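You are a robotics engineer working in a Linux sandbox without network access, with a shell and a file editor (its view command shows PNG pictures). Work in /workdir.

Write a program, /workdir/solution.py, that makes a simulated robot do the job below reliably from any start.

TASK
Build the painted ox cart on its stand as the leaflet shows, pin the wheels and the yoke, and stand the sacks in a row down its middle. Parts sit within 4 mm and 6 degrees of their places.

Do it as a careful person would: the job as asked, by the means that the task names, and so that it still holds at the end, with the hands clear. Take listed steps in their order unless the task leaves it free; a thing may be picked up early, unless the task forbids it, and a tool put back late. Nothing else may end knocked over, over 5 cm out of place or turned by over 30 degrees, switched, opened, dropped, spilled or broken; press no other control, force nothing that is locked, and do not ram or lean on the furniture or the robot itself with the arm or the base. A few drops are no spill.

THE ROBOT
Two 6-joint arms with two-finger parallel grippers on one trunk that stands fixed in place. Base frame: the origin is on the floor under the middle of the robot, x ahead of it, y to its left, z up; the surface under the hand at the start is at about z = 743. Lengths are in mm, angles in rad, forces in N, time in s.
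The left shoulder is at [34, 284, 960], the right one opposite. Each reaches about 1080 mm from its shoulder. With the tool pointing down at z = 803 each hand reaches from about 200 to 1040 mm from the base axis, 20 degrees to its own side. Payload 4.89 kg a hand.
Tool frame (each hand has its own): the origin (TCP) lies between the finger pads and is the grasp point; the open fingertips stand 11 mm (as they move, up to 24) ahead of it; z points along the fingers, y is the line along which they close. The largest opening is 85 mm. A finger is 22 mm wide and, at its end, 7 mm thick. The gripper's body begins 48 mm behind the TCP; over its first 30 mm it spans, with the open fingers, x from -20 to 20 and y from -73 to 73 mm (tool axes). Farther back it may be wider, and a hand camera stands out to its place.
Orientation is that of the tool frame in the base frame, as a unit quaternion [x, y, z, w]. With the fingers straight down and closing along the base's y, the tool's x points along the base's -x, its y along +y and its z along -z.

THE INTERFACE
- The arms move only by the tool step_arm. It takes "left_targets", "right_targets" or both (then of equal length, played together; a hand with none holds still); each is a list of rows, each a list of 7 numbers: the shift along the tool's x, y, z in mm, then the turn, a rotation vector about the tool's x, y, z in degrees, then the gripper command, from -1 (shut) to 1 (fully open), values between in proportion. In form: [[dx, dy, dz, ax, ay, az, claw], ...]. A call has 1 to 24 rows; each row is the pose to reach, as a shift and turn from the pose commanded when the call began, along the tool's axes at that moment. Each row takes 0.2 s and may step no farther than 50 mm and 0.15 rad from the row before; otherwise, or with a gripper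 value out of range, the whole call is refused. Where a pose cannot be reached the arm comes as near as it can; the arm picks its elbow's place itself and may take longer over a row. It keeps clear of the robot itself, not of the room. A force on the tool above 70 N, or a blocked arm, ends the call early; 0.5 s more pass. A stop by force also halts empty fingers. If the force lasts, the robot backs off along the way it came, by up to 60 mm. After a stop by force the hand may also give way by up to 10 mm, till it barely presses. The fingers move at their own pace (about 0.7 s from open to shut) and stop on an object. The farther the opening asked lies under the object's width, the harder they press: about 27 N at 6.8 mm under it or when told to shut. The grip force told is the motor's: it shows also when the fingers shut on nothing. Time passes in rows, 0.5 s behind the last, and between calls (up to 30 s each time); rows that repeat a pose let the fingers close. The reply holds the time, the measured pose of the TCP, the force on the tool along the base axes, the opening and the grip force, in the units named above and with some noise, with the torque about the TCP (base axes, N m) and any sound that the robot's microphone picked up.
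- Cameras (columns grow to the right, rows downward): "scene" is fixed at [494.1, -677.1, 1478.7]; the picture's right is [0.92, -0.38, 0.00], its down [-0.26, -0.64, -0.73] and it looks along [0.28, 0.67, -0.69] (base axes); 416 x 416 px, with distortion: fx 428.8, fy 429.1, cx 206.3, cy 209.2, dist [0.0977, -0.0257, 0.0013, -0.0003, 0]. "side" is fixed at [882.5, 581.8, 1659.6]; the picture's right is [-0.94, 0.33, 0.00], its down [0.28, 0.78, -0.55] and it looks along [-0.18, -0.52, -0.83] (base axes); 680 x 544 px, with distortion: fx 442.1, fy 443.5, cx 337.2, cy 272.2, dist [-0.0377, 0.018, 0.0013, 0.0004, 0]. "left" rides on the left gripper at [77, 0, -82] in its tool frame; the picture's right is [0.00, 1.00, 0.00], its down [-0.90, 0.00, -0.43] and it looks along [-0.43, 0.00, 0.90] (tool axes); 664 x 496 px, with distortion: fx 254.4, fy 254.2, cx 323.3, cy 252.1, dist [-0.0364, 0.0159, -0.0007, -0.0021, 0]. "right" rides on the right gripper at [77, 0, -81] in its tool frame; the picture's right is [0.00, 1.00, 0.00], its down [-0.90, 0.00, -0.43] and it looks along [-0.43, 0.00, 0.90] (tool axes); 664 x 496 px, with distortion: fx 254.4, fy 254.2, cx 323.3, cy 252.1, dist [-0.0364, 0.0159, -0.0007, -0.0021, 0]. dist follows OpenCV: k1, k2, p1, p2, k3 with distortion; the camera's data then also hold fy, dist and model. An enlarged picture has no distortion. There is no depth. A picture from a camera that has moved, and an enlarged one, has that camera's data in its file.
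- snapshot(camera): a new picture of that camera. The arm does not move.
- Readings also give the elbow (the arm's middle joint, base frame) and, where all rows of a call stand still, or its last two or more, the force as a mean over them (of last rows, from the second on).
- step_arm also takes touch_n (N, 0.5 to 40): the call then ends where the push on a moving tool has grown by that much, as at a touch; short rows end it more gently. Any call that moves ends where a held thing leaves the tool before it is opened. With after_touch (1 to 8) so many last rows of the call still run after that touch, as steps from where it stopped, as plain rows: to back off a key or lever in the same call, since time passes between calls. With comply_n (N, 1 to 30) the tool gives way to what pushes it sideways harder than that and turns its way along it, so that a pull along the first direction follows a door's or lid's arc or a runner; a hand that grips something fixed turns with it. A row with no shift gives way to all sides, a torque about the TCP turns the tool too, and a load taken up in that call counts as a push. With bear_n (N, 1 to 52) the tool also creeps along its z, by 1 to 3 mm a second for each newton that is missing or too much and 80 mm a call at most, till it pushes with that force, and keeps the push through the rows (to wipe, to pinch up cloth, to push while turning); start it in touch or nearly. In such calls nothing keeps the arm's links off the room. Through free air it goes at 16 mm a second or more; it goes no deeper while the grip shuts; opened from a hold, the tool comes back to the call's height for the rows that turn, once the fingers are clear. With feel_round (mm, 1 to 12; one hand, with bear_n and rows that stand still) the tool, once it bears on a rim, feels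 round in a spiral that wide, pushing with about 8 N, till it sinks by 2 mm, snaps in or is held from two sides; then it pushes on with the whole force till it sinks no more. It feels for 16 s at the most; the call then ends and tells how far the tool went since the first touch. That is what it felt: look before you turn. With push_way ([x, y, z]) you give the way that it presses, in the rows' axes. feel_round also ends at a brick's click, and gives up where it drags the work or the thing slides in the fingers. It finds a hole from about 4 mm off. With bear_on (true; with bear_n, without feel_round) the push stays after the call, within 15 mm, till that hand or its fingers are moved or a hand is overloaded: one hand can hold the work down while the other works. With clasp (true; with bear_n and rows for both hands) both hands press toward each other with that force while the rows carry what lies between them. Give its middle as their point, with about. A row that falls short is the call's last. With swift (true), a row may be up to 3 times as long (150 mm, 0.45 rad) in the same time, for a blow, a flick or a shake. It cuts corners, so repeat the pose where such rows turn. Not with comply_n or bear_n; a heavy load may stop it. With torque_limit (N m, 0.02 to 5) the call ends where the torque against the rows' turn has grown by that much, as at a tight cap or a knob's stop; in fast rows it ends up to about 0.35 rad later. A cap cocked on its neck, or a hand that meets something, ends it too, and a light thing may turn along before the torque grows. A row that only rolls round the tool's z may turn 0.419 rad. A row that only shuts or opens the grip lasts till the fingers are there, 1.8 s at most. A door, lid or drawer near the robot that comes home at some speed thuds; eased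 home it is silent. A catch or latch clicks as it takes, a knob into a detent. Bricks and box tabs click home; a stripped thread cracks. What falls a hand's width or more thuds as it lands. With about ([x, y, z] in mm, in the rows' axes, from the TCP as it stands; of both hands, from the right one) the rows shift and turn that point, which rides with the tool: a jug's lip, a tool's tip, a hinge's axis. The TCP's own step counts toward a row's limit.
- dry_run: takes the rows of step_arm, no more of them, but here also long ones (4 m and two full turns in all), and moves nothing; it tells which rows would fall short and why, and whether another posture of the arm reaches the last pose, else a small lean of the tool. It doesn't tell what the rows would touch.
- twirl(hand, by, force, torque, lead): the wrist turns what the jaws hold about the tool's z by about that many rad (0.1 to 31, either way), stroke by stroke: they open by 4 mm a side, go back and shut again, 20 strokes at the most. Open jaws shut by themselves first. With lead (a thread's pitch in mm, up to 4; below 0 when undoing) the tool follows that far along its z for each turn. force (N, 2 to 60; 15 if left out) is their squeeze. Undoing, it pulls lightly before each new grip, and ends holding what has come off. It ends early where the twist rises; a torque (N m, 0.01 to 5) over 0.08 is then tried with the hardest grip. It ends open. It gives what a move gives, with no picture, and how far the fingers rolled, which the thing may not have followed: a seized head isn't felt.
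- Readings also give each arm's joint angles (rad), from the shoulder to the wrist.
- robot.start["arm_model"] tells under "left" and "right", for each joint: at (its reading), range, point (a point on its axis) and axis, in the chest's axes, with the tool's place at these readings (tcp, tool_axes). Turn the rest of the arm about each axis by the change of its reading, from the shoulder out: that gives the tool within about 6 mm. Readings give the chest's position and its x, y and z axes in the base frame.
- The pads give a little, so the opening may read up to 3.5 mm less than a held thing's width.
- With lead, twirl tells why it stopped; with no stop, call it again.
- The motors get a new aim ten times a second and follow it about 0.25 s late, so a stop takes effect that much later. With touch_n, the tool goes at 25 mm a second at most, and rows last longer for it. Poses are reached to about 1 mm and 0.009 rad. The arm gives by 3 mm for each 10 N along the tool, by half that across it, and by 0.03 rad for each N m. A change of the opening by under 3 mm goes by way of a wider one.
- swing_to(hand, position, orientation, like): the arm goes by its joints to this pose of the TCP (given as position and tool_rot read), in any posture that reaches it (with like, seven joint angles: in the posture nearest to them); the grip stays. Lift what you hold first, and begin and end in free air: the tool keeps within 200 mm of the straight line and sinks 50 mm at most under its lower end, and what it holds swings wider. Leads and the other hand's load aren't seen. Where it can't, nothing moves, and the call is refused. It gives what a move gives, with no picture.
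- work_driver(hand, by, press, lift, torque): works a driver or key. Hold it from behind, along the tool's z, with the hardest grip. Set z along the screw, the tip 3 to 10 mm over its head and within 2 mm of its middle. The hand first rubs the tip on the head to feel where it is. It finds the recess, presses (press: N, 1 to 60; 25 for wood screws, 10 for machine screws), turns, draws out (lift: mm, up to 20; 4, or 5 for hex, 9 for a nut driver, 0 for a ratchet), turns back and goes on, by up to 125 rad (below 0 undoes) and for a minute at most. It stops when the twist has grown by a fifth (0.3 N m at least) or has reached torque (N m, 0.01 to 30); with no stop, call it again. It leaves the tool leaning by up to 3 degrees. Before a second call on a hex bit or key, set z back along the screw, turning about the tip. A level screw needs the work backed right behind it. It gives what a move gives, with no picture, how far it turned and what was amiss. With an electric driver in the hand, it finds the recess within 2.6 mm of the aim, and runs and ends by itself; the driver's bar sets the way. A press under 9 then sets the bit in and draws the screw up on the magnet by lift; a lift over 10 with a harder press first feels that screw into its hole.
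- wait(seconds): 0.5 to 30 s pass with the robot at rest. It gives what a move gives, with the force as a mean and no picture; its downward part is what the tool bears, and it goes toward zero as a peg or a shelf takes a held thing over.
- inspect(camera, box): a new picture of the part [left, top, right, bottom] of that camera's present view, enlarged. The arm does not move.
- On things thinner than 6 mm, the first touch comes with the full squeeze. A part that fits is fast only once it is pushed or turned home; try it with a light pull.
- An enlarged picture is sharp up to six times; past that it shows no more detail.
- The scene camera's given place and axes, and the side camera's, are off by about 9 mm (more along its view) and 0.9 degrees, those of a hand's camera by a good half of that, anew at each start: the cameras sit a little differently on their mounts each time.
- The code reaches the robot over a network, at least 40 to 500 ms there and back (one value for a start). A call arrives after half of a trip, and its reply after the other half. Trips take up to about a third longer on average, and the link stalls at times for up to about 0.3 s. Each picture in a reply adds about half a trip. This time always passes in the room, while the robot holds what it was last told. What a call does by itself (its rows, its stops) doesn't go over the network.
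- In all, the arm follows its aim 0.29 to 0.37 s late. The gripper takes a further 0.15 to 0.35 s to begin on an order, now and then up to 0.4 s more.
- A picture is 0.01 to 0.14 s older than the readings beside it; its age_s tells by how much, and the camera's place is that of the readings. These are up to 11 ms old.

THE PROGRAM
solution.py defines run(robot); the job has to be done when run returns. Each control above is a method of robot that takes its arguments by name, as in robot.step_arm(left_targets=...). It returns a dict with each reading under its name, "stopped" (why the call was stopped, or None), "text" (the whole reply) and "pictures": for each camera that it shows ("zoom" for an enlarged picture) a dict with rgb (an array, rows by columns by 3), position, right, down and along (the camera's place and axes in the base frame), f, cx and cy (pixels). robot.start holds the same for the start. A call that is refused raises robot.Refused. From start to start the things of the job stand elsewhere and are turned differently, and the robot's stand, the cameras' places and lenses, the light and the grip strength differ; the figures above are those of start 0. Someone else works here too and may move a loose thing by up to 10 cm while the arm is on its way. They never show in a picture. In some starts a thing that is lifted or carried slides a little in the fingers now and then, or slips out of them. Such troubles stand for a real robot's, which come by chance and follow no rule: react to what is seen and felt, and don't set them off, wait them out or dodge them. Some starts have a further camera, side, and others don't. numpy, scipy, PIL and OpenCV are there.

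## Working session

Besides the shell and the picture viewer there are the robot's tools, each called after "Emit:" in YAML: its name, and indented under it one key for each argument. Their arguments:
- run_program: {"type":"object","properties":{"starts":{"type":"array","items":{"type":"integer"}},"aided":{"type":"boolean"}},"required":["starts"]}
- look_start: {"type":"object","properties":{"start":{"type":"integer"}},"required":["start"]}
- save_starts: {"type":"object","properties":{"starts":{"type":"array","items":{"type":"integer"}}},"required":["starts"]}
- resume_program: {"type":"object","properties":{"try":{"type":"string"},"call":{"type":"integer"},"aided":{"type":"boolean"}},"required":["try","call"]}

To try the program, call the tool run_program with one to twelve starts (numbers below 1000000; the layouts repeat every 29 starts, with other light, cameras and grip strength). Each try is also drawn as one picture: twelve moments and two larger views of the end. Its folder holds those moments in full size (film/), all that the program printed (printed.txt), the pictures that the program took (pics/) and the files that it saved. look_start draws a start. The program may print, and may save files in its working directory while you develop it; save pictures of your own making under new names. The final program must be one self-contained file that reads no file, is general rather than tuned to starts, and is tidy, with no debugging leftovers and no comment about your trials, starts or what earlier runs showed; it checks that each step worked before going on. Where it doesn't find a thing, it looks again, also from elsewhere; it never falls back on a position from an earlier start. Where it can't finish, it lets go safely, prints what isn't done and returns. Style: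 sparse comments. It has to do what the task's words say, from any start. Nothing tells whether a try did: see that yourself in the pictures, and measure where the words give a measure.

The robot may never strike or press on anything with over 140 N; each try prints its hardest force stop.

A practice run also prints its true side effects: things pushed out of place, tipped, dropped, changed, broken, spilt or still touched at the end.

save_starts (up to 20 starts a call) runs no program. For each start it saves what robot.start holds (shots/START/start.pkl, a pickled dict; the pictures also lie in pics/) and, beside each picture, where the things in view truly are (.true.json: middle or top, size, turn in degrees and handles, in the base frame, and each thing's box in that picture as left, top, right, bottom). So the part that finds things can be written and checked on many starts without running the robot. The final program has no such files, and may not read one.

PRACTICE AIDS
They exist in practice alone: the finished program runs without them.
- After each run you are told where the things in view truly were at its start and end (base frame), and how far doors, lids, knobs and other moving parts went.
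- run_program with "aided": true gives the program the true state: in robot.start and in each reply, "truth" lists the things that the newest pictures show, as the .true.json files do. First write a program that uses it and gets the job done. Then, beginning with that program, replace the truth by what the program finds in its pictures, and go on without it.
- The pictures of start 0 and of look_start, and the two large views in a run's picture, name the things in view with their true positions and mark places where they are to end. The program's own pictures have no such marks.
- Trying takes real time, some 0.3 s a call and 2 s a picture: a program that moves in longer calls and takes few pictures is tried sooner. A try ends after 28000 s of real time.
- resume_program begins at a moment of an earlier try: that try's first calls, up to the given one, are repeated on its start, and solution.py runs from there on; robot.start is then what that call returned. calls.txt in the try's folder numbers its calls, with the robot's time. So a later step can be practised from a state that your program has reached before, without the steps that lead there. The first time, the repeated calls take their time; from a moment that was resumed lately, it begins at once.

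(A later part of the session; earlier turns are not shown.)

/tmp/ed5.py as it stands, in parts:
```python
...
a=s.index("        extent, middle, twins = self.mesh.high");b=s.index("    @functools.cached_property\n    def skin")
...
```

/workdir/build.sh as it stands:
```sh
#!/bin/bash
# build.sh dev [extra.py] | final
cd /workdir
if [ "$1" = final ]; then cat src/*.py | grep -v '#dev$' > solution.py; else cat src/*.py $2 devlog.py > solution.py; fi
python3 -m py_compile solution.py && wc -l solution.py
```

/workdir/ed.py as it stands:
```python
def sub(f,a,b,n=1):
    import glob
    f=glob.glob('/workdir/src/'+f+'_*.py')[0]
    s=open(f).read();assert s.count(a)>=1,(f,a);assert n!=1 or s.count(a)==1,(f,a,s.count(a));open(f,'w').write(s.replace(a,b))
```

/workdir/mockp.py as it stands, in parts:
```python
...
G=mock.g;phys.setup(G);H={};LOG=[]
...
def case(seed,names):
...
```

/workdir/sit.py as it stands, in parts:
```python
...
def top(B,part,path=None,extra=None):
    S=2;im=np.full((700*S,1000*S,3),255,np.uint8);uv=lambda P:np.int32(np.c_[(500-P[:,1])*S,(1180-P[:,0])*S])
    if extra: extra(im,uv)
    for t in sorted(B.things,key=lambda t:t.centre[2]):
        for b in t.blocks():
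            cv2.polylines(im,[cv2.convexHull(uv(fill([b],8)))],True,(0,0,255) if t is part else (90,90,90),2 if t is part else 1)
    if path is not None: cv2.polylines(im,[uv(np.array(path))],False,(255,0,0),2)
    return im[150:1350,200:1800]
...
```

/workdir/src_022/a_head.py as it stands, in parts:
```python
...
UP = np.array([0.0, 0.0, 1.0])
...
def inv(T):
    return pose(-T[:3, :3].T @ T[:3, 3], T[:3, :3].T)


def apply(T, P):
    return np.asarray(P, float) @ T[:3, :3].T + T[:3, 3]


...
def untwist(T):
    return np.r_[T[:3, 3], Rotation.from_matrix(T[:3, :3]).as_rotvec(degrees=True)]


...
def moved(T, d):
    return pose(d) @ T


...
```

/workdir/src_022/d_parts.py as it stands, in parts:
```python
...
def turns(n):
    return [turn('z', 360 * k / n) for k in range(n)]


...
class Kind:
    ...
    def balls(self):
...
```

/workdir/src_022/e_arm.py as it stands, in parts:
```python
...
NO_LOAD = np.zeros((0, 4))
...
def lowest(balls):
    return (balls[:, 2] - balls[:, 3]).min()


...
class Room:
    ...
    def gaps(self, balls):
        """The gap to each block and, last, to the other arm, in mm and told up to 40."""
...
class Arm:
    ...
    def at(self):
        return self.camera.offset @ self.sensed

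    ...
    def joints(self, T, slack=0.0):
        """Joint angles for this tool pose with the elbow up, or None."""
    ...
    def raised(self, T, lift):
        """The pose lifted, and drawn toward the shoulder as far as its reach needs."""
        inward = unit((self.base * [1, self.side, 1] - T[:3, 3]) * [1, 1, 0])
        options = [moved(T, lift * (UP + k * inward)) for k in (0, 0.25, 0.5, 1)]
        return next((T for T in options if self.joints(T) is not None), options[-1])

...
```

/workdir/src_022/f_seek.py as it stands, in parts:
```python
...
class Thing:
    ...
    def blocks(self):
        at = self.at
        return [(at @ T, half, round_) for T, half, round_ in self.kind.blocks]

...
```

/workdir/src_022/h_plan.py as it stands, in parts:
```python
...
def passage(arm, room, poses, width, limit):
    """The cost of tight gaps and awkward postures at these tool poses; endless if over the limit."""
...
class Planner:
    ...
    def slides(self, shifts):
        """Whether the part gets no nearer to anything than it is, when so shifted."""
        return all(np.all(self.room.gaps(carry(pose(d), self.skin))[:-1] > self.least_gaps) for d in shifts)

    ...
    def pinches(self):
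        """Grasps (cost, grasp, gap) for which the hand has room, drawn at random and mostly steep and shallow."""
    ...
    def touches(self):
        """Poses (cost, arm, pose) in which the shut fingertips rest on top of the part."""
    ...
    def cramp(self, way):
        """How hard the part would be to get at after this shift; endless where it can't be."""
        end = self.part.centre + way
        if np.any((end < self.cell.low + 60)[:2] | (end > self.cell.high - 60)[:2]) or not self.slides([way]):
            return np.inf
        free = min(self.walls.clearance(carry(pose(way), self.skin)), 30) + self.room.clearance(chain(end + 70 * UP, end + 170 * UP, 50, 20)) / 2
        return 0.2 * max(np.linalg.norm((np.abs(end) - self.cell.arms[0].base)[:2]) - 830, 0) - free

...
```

```bash
cd /workdir; pgrep -af mockp; wc -l /tmp/m1.txt /tmp/m2.txt; grep -hE "FAIL|DRAG|Trace|Error" /tmp/m1.txt /tmp/m2.txt | cut -c1-400; cmp solution.py final_020.py && echo "solution = final_020"; diff -rq src src_022
```

```text
   70 /tmp/m1.txt
   73 /tmp/m2.txt
  143 total
825 L10 gate ok 206s cpu36 [[731 86 866.] z[0.3 1 0 ]] HINDER gate DRAG100 [[639 165 760.] z[ 0.4 -0.9 0 ]] take:ld hand put
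829 L23 side ok 209s cpu25 [[952 -86 759.] z[0 1 0.]] DRAG30 [[ 937 -112 753.] z[-0  1  0.3]] DRAG30 [[ 929 -140 746.] z[-0 1 0.]] take:rd hand put
841 L24 side ok 242s cpu39 [[947 -33 757.] z[0.3 0.9 0.2]] DRAG100 [[850 -59 753.] z[0.3 0.9 0.2]] take:rd hand put
842 L11 side FAIL 194s cpu56 [[865 47 866.] z[ 0.1 -1  0 ]] [[865 47 866.] z[ 0.1 -1  0 ]] [[865 47 866.] z[ 0.1 -1  0 ]] [[865 47 866.] z[ 0.1 -1  0 ]] [[865 47 866.] z[ 0.1 -1  0 ]] [[865 47 866.] z[ 0.1 -1  0 ]] [[865 47 866.] z[ 0.1 -1  0 ]] [[865 47 866.] z[ 0.1 -1  0 ]] [[865 47 866.] z[ 0.1 -1  0 ]] [[865 47 866.] z[ 0.1 -1  0 ]] [[865 47 866.] z[ 0.1 -1  0 ]] !{'no way is found to take up 
843 L27 yoke ok 331s cpu50 [[759 -53 776.] z[-0.9 -0.4 0 ]] DRAG60 [[744  4 766.] z[-0.9 -0.4 -0 ]] DRAG60 [[714 56 766.] z[-0.9 -0.4 -0 ]] DRAG30 [[699 82 766.] z[-0.9 -0.4 0 ]] DRAG30 [[650 85 766.] z[-0.2 -1 -0 ]] take:rd hand put
846 L13 wheel ok 154s cpu16 [[826 123 794.] z[0 0.7 0.7]] HINDER wheel DRAG16 [[824 136 794.] z[0.2 0.7 0.7]] HINDER wheel take:lD
864 L18 gate ok 209s cpu36 [[814 111 764.] z[ 0.4 -0.8 -0.4]] DRAG100 [[714 110 763.] z[ 0.4 -0.8 -0.4]] take:ld hand put
868 L11 side ok 207s cpu28 [[829 188 752.] z[-0.1 -1  0 ]] DRAG100 [[733 214 746.] z[-0 -1 0.]] take:ld hand put
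869 L17 side ok 247s cpu24 [[841 228 768.] z[-0.1 -0.8 -0.5]] DRAG100 [[941 231 763.] z[-0.1 -1 -0.3]] DRAG100 [[1013 303 751.] z[-0 -1 0.]] take:ld hand put
911 L21 side ok 274s cpu35 [[ 884 -117 757.] z[0.1 0.9 0.4]] DRAG210 [[ 674 -121 753.] z[0.1 1 0.3]] DRAG16 [[ 658 -121 752.] z[0.1 1 0.3]] DRAG30 [[ 628 -121 752.] z[0.1 1 0.2]] take:lRESCUE hand put
922 L27 side ok 210s cpu33 [[869 117 760.] z[-0.1 1 -0 ]] DRAG210 [[659 118 760.] z[-0.2 1  0 ]] take:ld hand put
926 L20 side ok 219s cpu23 [[988  2 746.] z[-1 0 0.]] DRAG100 [[962 -95 746.] z[-1 0 0.]] take:rd hand put
936 L22 gate ok 216s cpu21 [[788 -26 756.] z[-0.1 -1 -0.3]] DRAG150 [[638 -25 755.] z[-0.1 -1 -0.2]] take:rRESCUE hand put
939 L2 sack FAIL 183s cpu75 [[784 -13 883.] z[-0.2 1 -0 ]] HINDER sack [[785 -12 883.] z[-0.2 1  0 ]] HINDER sack [[783 -13 883.] z[-0.2 1 -0 ]] HINDER sack [[781 -13 883.] z[-0.2 1 -0 ]] HINDER sack [[784 -12 883.] z[-0.2 1  0 ]] HINDER sack [[781 -12 883.] z[-0.2 1 -0 ]] HINDER sack [[781 -12 883.] z[-0.2 1  0 ]] !{'no way is found to take up a sack': 10}
954 L25 wheel ok 217s cpu25 [[886 55 792.] z[0.4 0.6 0.7]] HINDER wheel DRAG16 [[895 43 793.] z[0.4 0.6 0.7]] HINDER wheel DRAG60 [[947 45 759.] z[0.1 0.1 1 ]] HINDER wheel take:lD
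962 L6 gate FAIL 85s cpu75 [[781 239 772.] z[ 0.5 -0.9 -0.2]] take:lRESCUE[27. 12.  0.] hand hand hand hand letgo letgo letgo letgo letgo letgo !{'no clear way for the left arm': 4, 'there is no place to set the gate down': 6}
972 L5 yoke pin ok 190s cpu15 [[ 623 -114 749.] z[-0.2 -1  0 ]] DRAG30 [[ 616 -143 749.] z[-0.2 -1  0 ]] take:rD
solution = final_020
```

```bash
cd /workdir && cat > /tmp/d7.py <<'EOF'
from sit import *
import mockp
P=G['Planner']
def rescue(self):
    B=self.cell
    print('local',untwist(inv(B.stand.at)@self.part.at),apply(inv(B.stand.at),self.part.centre),'covered',self.covered,'pinches',len(self.pinches()))
    print('touches',len(self.touches()))
    for yaw in turns(8): print(yaw[:2,0].round(1),[self.slides([d*yaw[:3,0]]) for d in (4,8,16,30,60)],[round(self.cramp(d*yaw[:3,0]),1) for d in (4,8,16,30,60)])
    cv2.imwrite('/tmp/a.png',cv2.resize(top(B,self.part),None,fx=.7,fy=.7,interpolation=cv2.INTER_AREA))
    raise SystemExit
P.rescue=rescue
try: case(int(sys.argv[1]),sys.argv[2:])
except SystemExit: pass
EOF
LATE=.7 P=1 ./py /tmp/d7.py 842 gate side yoke wheel; cp /tmp/a.png /tmp/a1.png; P=1 ./py /tmp/d7.py 962;  ./py -c "
import cv2,numpy as np
cv2.imwrite('/tmp/a.png',np.hstack([cv2.imread('/tmp/a1.png')[100:,100:900],cv2.imread('/tmp/a.png')[100:,100:900]]))"; tail -8 /tmp/m2.txt | cut -c1-200
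```

```text
Trying again: dropped.
local [ 1.72 26.76  2.83 89.97  0.2   0.21] [1.83 2.02 2.85] covered False pinches 0
touches 123
[1. 0.] [False, False, True, False, False] [inf, inf, np.float64(16.0), inf, inf]
[0.7 0.7] [False, False, False, False, False] [inf, inf, inf, inf, inf]
[0. 1.] [True, True, False, False, False] [np.float64(9.6), np.float64(7.5), inf, inf, inf]
[-0.7  0.7] [True, False, False, False, False] [np.float64(8.6), inf, inf, inf, inf]
[-1.  0.] [True, False, True, False, False] [np.float64(11.3), inf, np.float64(9.0), inf, inf]
[-0.7 -0.7] [True, False, False, False, False] [np.float64(12.1), inf, inf, inf, inf]
[-0. -1.] [True, True, False, False, False] [np.float64(13.7), np.float64(15.7), inf, inf, inf]
[ 0.7 -0.7] [False, False, False, False, False] [inf, inf, inf, inf, inf]
Trying again: dropped.
local [-37.05 152.5  -84.58 103.25  19.93  24.88] [-24.09 128.67 -91.3 ] covered False pinches 51
touches 217
[1. 0.] [True, True, True, True, True] [np.float64(12.2), np.float64(13.3), np.float64(14.7), np.float64(14.9), np.float64(6.7)]
[0.7 0.7] [True, True, False, False, False] [np.float64(11.1), np.float64(11.6), inf, inf, inf]
[0. 1.] [True, True, False, False, False] [np.float64(10.8), np.float64(9.3), inf, inf, inf]
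[-0.7  0.7] [True, True, False, False, False] [np.float64(9.4), np.float64(8.4), inf, inf, inf]
[-1.  0.] [True, True, True, True, True] [np.float64(9.7), np.float64(8.2), np.float64(5.0), np.float64(-1.1), np.float64(-8.2)]
[-0.7 -0.7] [True, True, True, True, True] [np.float64(9.7), np.float64(8.9), np.float64(5.8), np.float64(-0.3), np.float64(-10.1)]
[-0. -1.] [True, True, True, True, True] [np.float64(11.1), np.float64(11.4), np.float64(10.8), np.float64(3.5), np.float64(13.5)]
[ 0.7 -0.7] [True, True, True, True, True] [np.float64(11.7), np.float64(13.0), np.float64(14.7), np.float64(16.4), np.float64(-3.3)]
969 L9 sack ok 93s cpu6 [[562 185 763.] z[ 0.4 0.9 -0 ]] take:lD
970 L12 sack ok 143s cpu7 [[ 707 -259 763.] z[-0.5 -0.9 0 ]] take:rD
971 L6 stake ok 107s cpu4 [[850 215 766.] z[ 0.5 -0.8 0.3]] take:lD
972 L5 yoke pin ok 190s cpu15 [[ 623 -114 749.] z[-0.2 -1  0 ]] DRAG30 [[ 616 -143 749.] z[-0.2 -1  0 ]] take:rD
973 L7 side ok 191s cpu29 [[849 223 773.] z[ 0 -0.8 -0.6]] DRAG210 [[639 224 764.] z[ 0.1 -0.9 -0.5]] take:rd hand put
974 L18 wheel pin ok 154s cpu9 [[705 25 763.] z[0.9 0.4 0 ]] take:lD
975 L24 side ok 191s cpu16 [[878 144 856.] z[ 0.2 -0.5 0.9]] HINDER side take:ld hand put
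976 L5 yoke ok 113s cpu4 [[622 143 757.] z[-0 -0 1.]] take:rD
```

View /tmp/a.png

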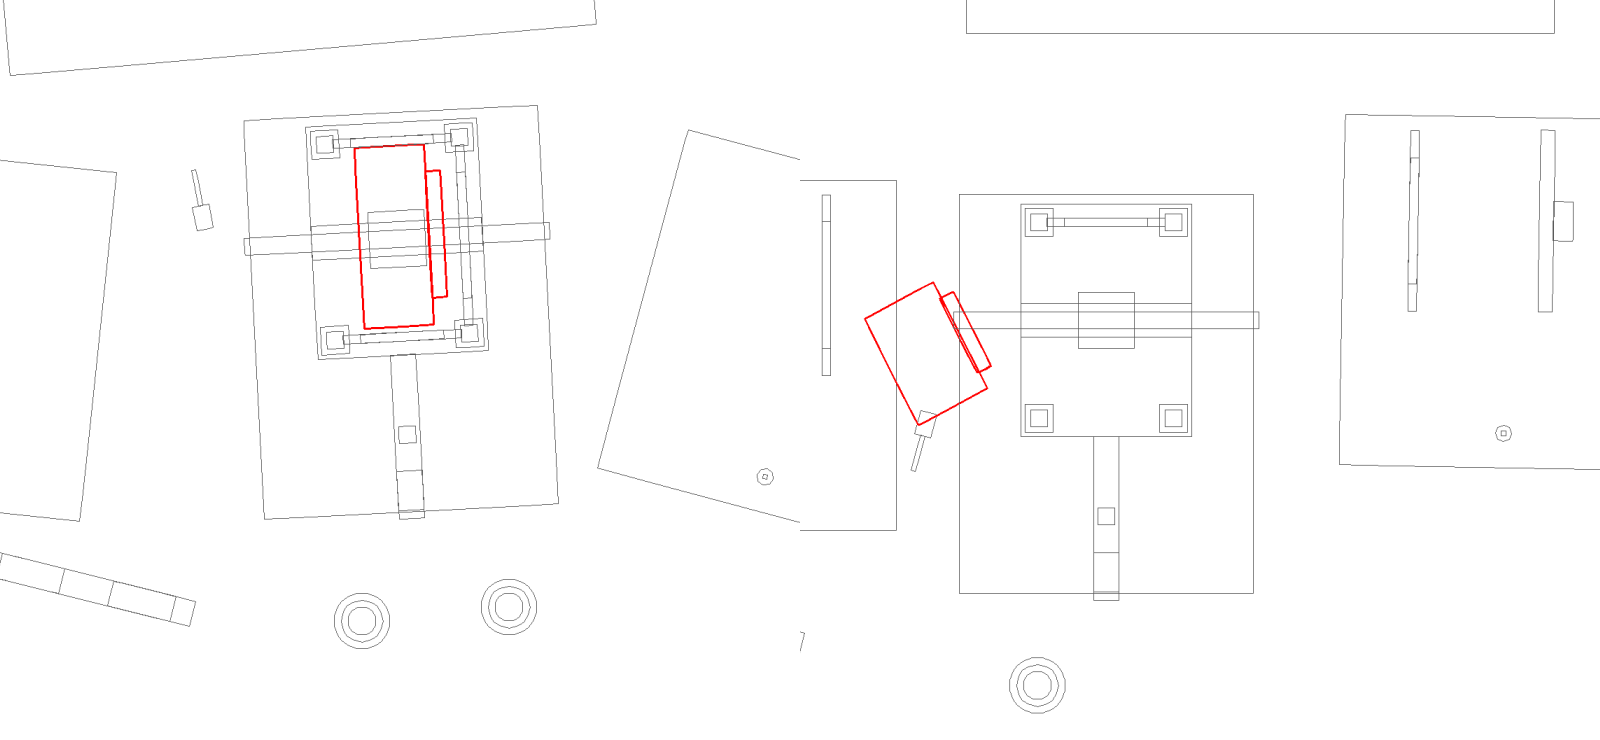

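```bash
cd /workdir && cat > /tmp/d8.py <<'EOF'
from sit import *
import mockp
C=G['Cell'];_co=C.climb_out
def co(self,arm):
    room=self.room(arm);names=['table']+[t.kind.name+str(i) for t in self.things if t.parent not in self.arms for i,b in enumerate(t.blocks())]+['arm']
    print('tool',arm.at[:3,3],arm.at[:3,2],'held',arm.held.centre, 'q',arm.q)
    for lift in range(-30,71,10):
        q=arm.joints(arm.raised(arm.at,lift),0.05)
        if q is None: print(lift,None);continue
        g=room.gaps(arm.balls(q));h=room.gaps(arm.balls(q,None,NO_LOAD));print(lift,names[g.argmin()],g.min().round(1),names[h.argmin()],h.min().round(1),lowest(arm.balls(q)).round())
    raise SystemExit
C.climb_out=co
try: case(int(sys.argv[1]),sys.argv[2:])
except SystemExit: pass
EOF
V=1 P=1 ./py /tmp/d8.py 962 | cut -c1-220; grep -c . /tmp/m2.txt; grep FAIL /tmp/m2.txt | cut -c1-80
```

```text
    == gate left 0.8 True [732. 355. 789.] -> [735. 110. 891.] z [ 0.  0. -1.] 6.0 0
    sight gate 0.8 [0. 0. 0. 0. 0. 0.]
    grip 6.0 [ 0.  0.  0. -0.  0. -0.] [ 1.  -0.7 -0.1]
Trying again: dropped.
    mishap
    fallen gate [756.1 270.3 903.2] (array([780.91, 238.67, 771.7 ]), array([ 0.46, -0.85, -0.24]), array([0.89, 0.45, 0.11]))
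    == gate left 12.8 False [780.9 238.7 771.7] -> [735. 110. 891.] z [-0.4  0.1 -0.9] 5 [27.5 12.   0. ]
    sight gate 0.8 [0. 0. 0. 0. 0. 0.]
    grip 64.3 [ 0.  0.  0.  0. -0.  0.] [ 1.  -0.7 -0.1]
    onward left 1 13.2 None [567.3 -89.9 872.7]
tool [839.8  258.31 821.19] [-0.35  0.07 -0.93] held [808.4  250.68 805.2 ] q [0.05 1.16 0.52 1.32 1.62 0.59]
-30 rack0 -0.8 side1 1.2 760.0
-20 side0 7.1 side0 7.1 770.0
-10 side1 7.1 side1 7.1 780.0
0 side1 7.3 side1 7.3 790.0
10 side1 8.3 side1 8.3 800.0
20 stand4 2.7 side1 13.2 810.0
30 stand4 -6.2 stake0 20.7 820.0
40 stand4 -2.4 stake0 20.7 830.0
50 stand4 6.8 stake0 20.7 840.0
60 stand4 16.6 stake0 22.1 850.0
70 stake0 23.5 stake0 23.5 860.0
79
939 L2 sack FAIL 183s cpu75 [[784 -13 883.] z[-0.2 1 -0 ]] HINDER sack [[785 -12
962 L6 gate FAIL 85s cpu75 [[781 239 772.] z[ 0.5 -0.9 -0.2]] take:lRESCUE[27. 1
```

```bash
cd /workdir && ./py -c "
from ed import sub
sub('h','''*(way + np.outer(np.arange(10, 61, 10), UP))]
            if self.slides(shifts) and np.isfinite(passage(arm, self.room, [moved(grip, d) for d in shifts], width, 20)):''','''*(way + np.outer(np.arange(10, 101, 10), UP))]
            if self.slides(shifts) and np.isfinite(passage(arm, self.room, [moved(grip, d) for d in shifts[:-4]], width, 20)):''')
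" && ./py mockp.py 962 1 | cut -c1-300; grep -H -B2 -A12 "left the tool" runs/*/notes.txt | grep -E "left the tool|fallen| == " | cut -c1-210 | sed 's/runs.//; s/.notes.txt//' | head -70; grep -l "left the tool" runs/*/printed.txt | wc -l; ls runs | wc -l
```

```text
962 L6 gate ok 302s cpu49 [[781 239 772.] z[ 0.5 -0.9 -0.2]] DRAG100 [[731 153 760.] z[ 0.4 -0.9 0 ]] DRAG30 [[724 124 760.] z[ 0.5 -0.9 0 ]] DRAG30 [[724 94 760.] z[ 0.5 -0.9 0 ]] DRAG150 [[618 -12 755.] z[ 0.5 -0.9 -0.2]] take:rd hand put
012_start0:271 557s STOP stopped in row 3 (right hand): the held thing left the tool; the commanded pose is now the measured one
012_start0-276 569s == wheel right 1.9 [828 -351 780] -> [839 -60 828] z [0.55 -0.12 -0.82] [0.12 0.81 -0.57] 6 6 0
012_start0-301 618s == pin left 6.82 [733 399 750] -> [863 102 843] z [-0.5 0.3 -0.82] [-0.12 -0.81 -0.57] 6 6 5
013_start12:169 371s STOP stopped in row 9 (left hand): the held thing left the tool; the commanded pose is now the measured one
013_start12-174 382s == gate left 3.75 [719 110 831] -> [568 -79 891] z [0.13 -0.74 -0.66] [-0.07 -0.7 -0.71] 6 6 0
013_start12-181 400s == gate right 0.73 [719 124 803] -> [568 -79 891] z [-0 -0 -1] [0 -0 -1] 6 6 0
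013_start12:403 861s STOP stopped in row 7 (right hand): the held thing left the tool; the commanded pose is now the measured one
013_start5:286 638s STOP stopped in row 6 (left hand): the held thing left the tool; the commanded pose is now the measured one
013_start5-291 648s == wheel left 2.16 [844 265 811] -> [828 46 828] z [0.03 0.64 -0.77] [0.01 -0.64 -0.77] 6 6 0
014_start21:1370 3532s STOP stopped in row 2 (left hand): the held thing left the tool; the commanded pose is now the measured one
014_start21:1582 4050s STOP stopped in row 8 (left hand): the held thing left the tool; the commanded pose is now the measured one
014_start21-1597 4086s fallen pin [868 220 833] [[908 191 749] [-0.92 -0.39 0] [0 0 1]]
015_start18:621 1738s STOP stopped in row 14 (right hand): the held thing left the tool; the commanded pose is now the measured one
015_start18-658 1834s fallen stake [631 -348 1036] None
016_start18:343 833s STOP stopped in row 4 (left hand): the held thing left the tool; the commanded pose is now the measured one
016_start18-356 867s fallen pin [596 16.11 782] [[596 14.83 749] [0.04 1 -0] [0 0 1]]
016_start18-356 867s == pin left 6.59 True [596 14.83 749] -> [844 76 843] z [-0.03 -0.71 -0.71] 6 5
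017_start24:237 523s STOP stopped in row 4 (right hand): the held thing left the tool; the commanded pose is now the measured one
017_start24-249 552s fallen side [888 -165 832] [[890 -166 787] [0.01 -0 1] [0.98 -0.22 -0.01]]
017_start24-249 552s == side right 1.09 True [890 -166 787] -> [806 9.22 888] z [0.25 -0.06 -0.97] 6 1
017_start26:424 858s STOP stopped in row 4 (right hand): the held thing left the tool; the commanded pose is now the measured one
017_start26-438 890s fallen pin [664 -337 783] [[663 -333 749] [0.98 -0.19 -0] [0 -0 1]]
017_start26-438 890s == pin right 6.72 True [663 -333 749] -> [842 19.21 843] z [-0.7 0.13 -0.7] 6 6
017_start28:192 496s STOP stopped in row 1 (right hand): the held thing left the tool; the commanded pose is now the measured one
017_start28-208 543s fallen side [843 -253 834] [[843 -262 794] [-0.01 -0.39 0.92] [-1 0.03 0]]
017_start28-208 543s == side left 1.23 True [844 158 786] -> [797 -84 888] z [0.26 -0 -0.97] 6 1
017_start28:467 1138s STOP stopped in row 2 (right hand): the held thing left the tool; the commanded pose is now the measured one
017_start28-480 1177s fallen pin [935 -102 783] [[929 -128 750] [0.03 1 -0.01] [0 0.01 1]]
017_start28-480 1177s == pin right 20.81 False [929 -128 750] -> [792 60 842] z [0.02 0.57 -0.82] 6 29
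017_start56:229 497s STOP stopped in row 1 (left hand): the held thing left the tool; the commanded pose is now the measured one
017_start56-243 533s fallen side [831 210 834] [[831 209 785] [-0.01 -0.01 1] [1 -0 0.01]]
017_start56-243 533s == side left 1.11 True [831 209 785] -> [839 75 888] z [0.26 0.01 -0.96] 6 1
017_start56:412 1031s STOP stopped in row 2 (right hand): the held thing left the tool; the commanded pose is now the measured one
017_start56-427 1070s fallen yoke [653 -460 793] [[655 -459 758] [-0 -0 1] [1 0.02 0]]
017_start56-427 1070s == yoke right 52 False [655 -459 758] -> [1019 32 850] z [0 0 -1] 6 1
017_start56:439 1156s STOP stopped in row 1 (right hand): the held thing left the tool; the commanded pose is now the measured one
017_start56-455 1201s fallen yoke [653 -460 826] [[671 -462 758] [-0 -0.01 1] [1 0.01 0]]
017_start56-455 1201s == yoke right 53 False [671 -462 758] -> [1019 32 850] z [-0.26 0 -0.97] 6 5
018_start61-352 821s == pin left 20.03 False [834 103 750] -> [835 -142 843] z [-0.04 -0.34 -0.94] 6 39
018_start61:358 869s STOP stopped in row 1 (left hand): the held thing left the tool; the commanded pose is now the measured one
018_start61-360 874s == pin left 21 False [834 105 750] -> [835 -142 843] z [-0.05 -0.34 -0.94] 6 33
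018_start65:360 1033s STOP stopped in row 4 (left hand): the held thing left the tool; the commanded pose is now the measured one
018_start65-377 1100s fallen pin [788 196 780] [[790 196 749] [0.99 -0.15 -0.01] [0.01 -0 1]]
018_start65-377 1100s == pin left 20.2 False [790 196 749] -> [847 151 843] z [0.32 -0.05 -0.94] 6 24
018_start70:191 415s STOP stopped in row 17 (left hand): the held thing left the tool; the commanded pose is now the measured one
018_start70-206 457s fallen side [642 -37 989] [[929 -29.27 746] [0.11 0.99 -0] [0.99 -0.11 0]]
018_start79:246 642s STOP stopped in row 16 (left hand): the held thing left the tool; the commanded pose is now the measured one
018_start79-261 699s fallen side [835 49 993] [[950 -9.23 757] [0.91 0.37 -0.18] [-0.36 0.93 0.09]]
021_start140:331 765s STOP stopped in row 10 (right hand): the held thing left the tool; the commanded pose is now the measured one
021_start140-345 798s fallen wheel [849 -75 959] [[856 -74 809] [0.3 -0.37 0.88] [-0.55 0.69 0.47]]
021_start140-345 798s == wheel right 1.72 True [856 -74 809] -> [826 10.04 828] z [0.08 -0.09 -0.99] 6 3
021_start154:57 173s STOP stopped in row 13 (left hand): the held thing left the tool; the commanded pose is now the measured one
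021_start154-69 204s fallen stake [769 358 981] [[718 374 754] [-0.39 -0.92 0] [-0.92 0.39 -0]]
021_start154-69 204s == stake left 0.6 True [667 155 810] -> [792 26.41 898] z [0 -0 -1] 6 1
021_start158:193 406s STOP stopped in row 21 (right hand): the held thing left the tool; the commanded pose is now the measured one
021_start158-206 442s fallen gate [777 -81 970] [[792 -137 747] [0.19 -0.98 0.01] [0.98 0.19 -0.01]]
17
107
```

```bash
cd /workdir && (./py mock.py 3 17 2>&1 | tail -8 & (./py sit.py 021 138 299 go; ./py sit.py 021 141 276 go) | cut -c1-300; wait); ./build.sh final && grep -nE "note\(|#dev|VERBOSE|heading" solution.py | head; rm -rf src_022; cp -r src src_022; cp solution.py final_022.py; awk 'length>150' solution.py | wc -l
```

```text
True ['DRAG60', '[[855 35 760.] z[ 0.8 -0.5 0 ]]', 'DRAG16', '[[871 35 760.] z[ 0.8 -0.5 -0 ]]', 'DRAG16', '[[887 31 760.] z[ 0.8 -0.5 -0 ]]', 'DRAG60', '[[835  1 760.] z[ 0.8 -0.5 -0 ]]', 'DRAG210', '[[624  1 757.] z[ 0.8 -0.5 0.2]]', 'take:rd', 'hand', 'put'] 298.6999999999951 47.43989443778992
True ['DRAG210', '[[941 359 746.] z[-1  0.1 0 ]]', 'take:ld', 'hand', 'put'] 139.50000000000034 24.343712329864502
3     onward left 1 12.7 [669.3 523.  749. ] None
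    onward left 1 12.7 [ 603. -230.  749.] None
The cart is built, pinned and loaded.
   robot 1082s calls 333 pics 143 picks 19 cpu 65s
17 The cart is built, pinned and loaded.
   robot 963s calls 294 pics 137 picks 17 cpu 27s
2681 solution.py
0
```

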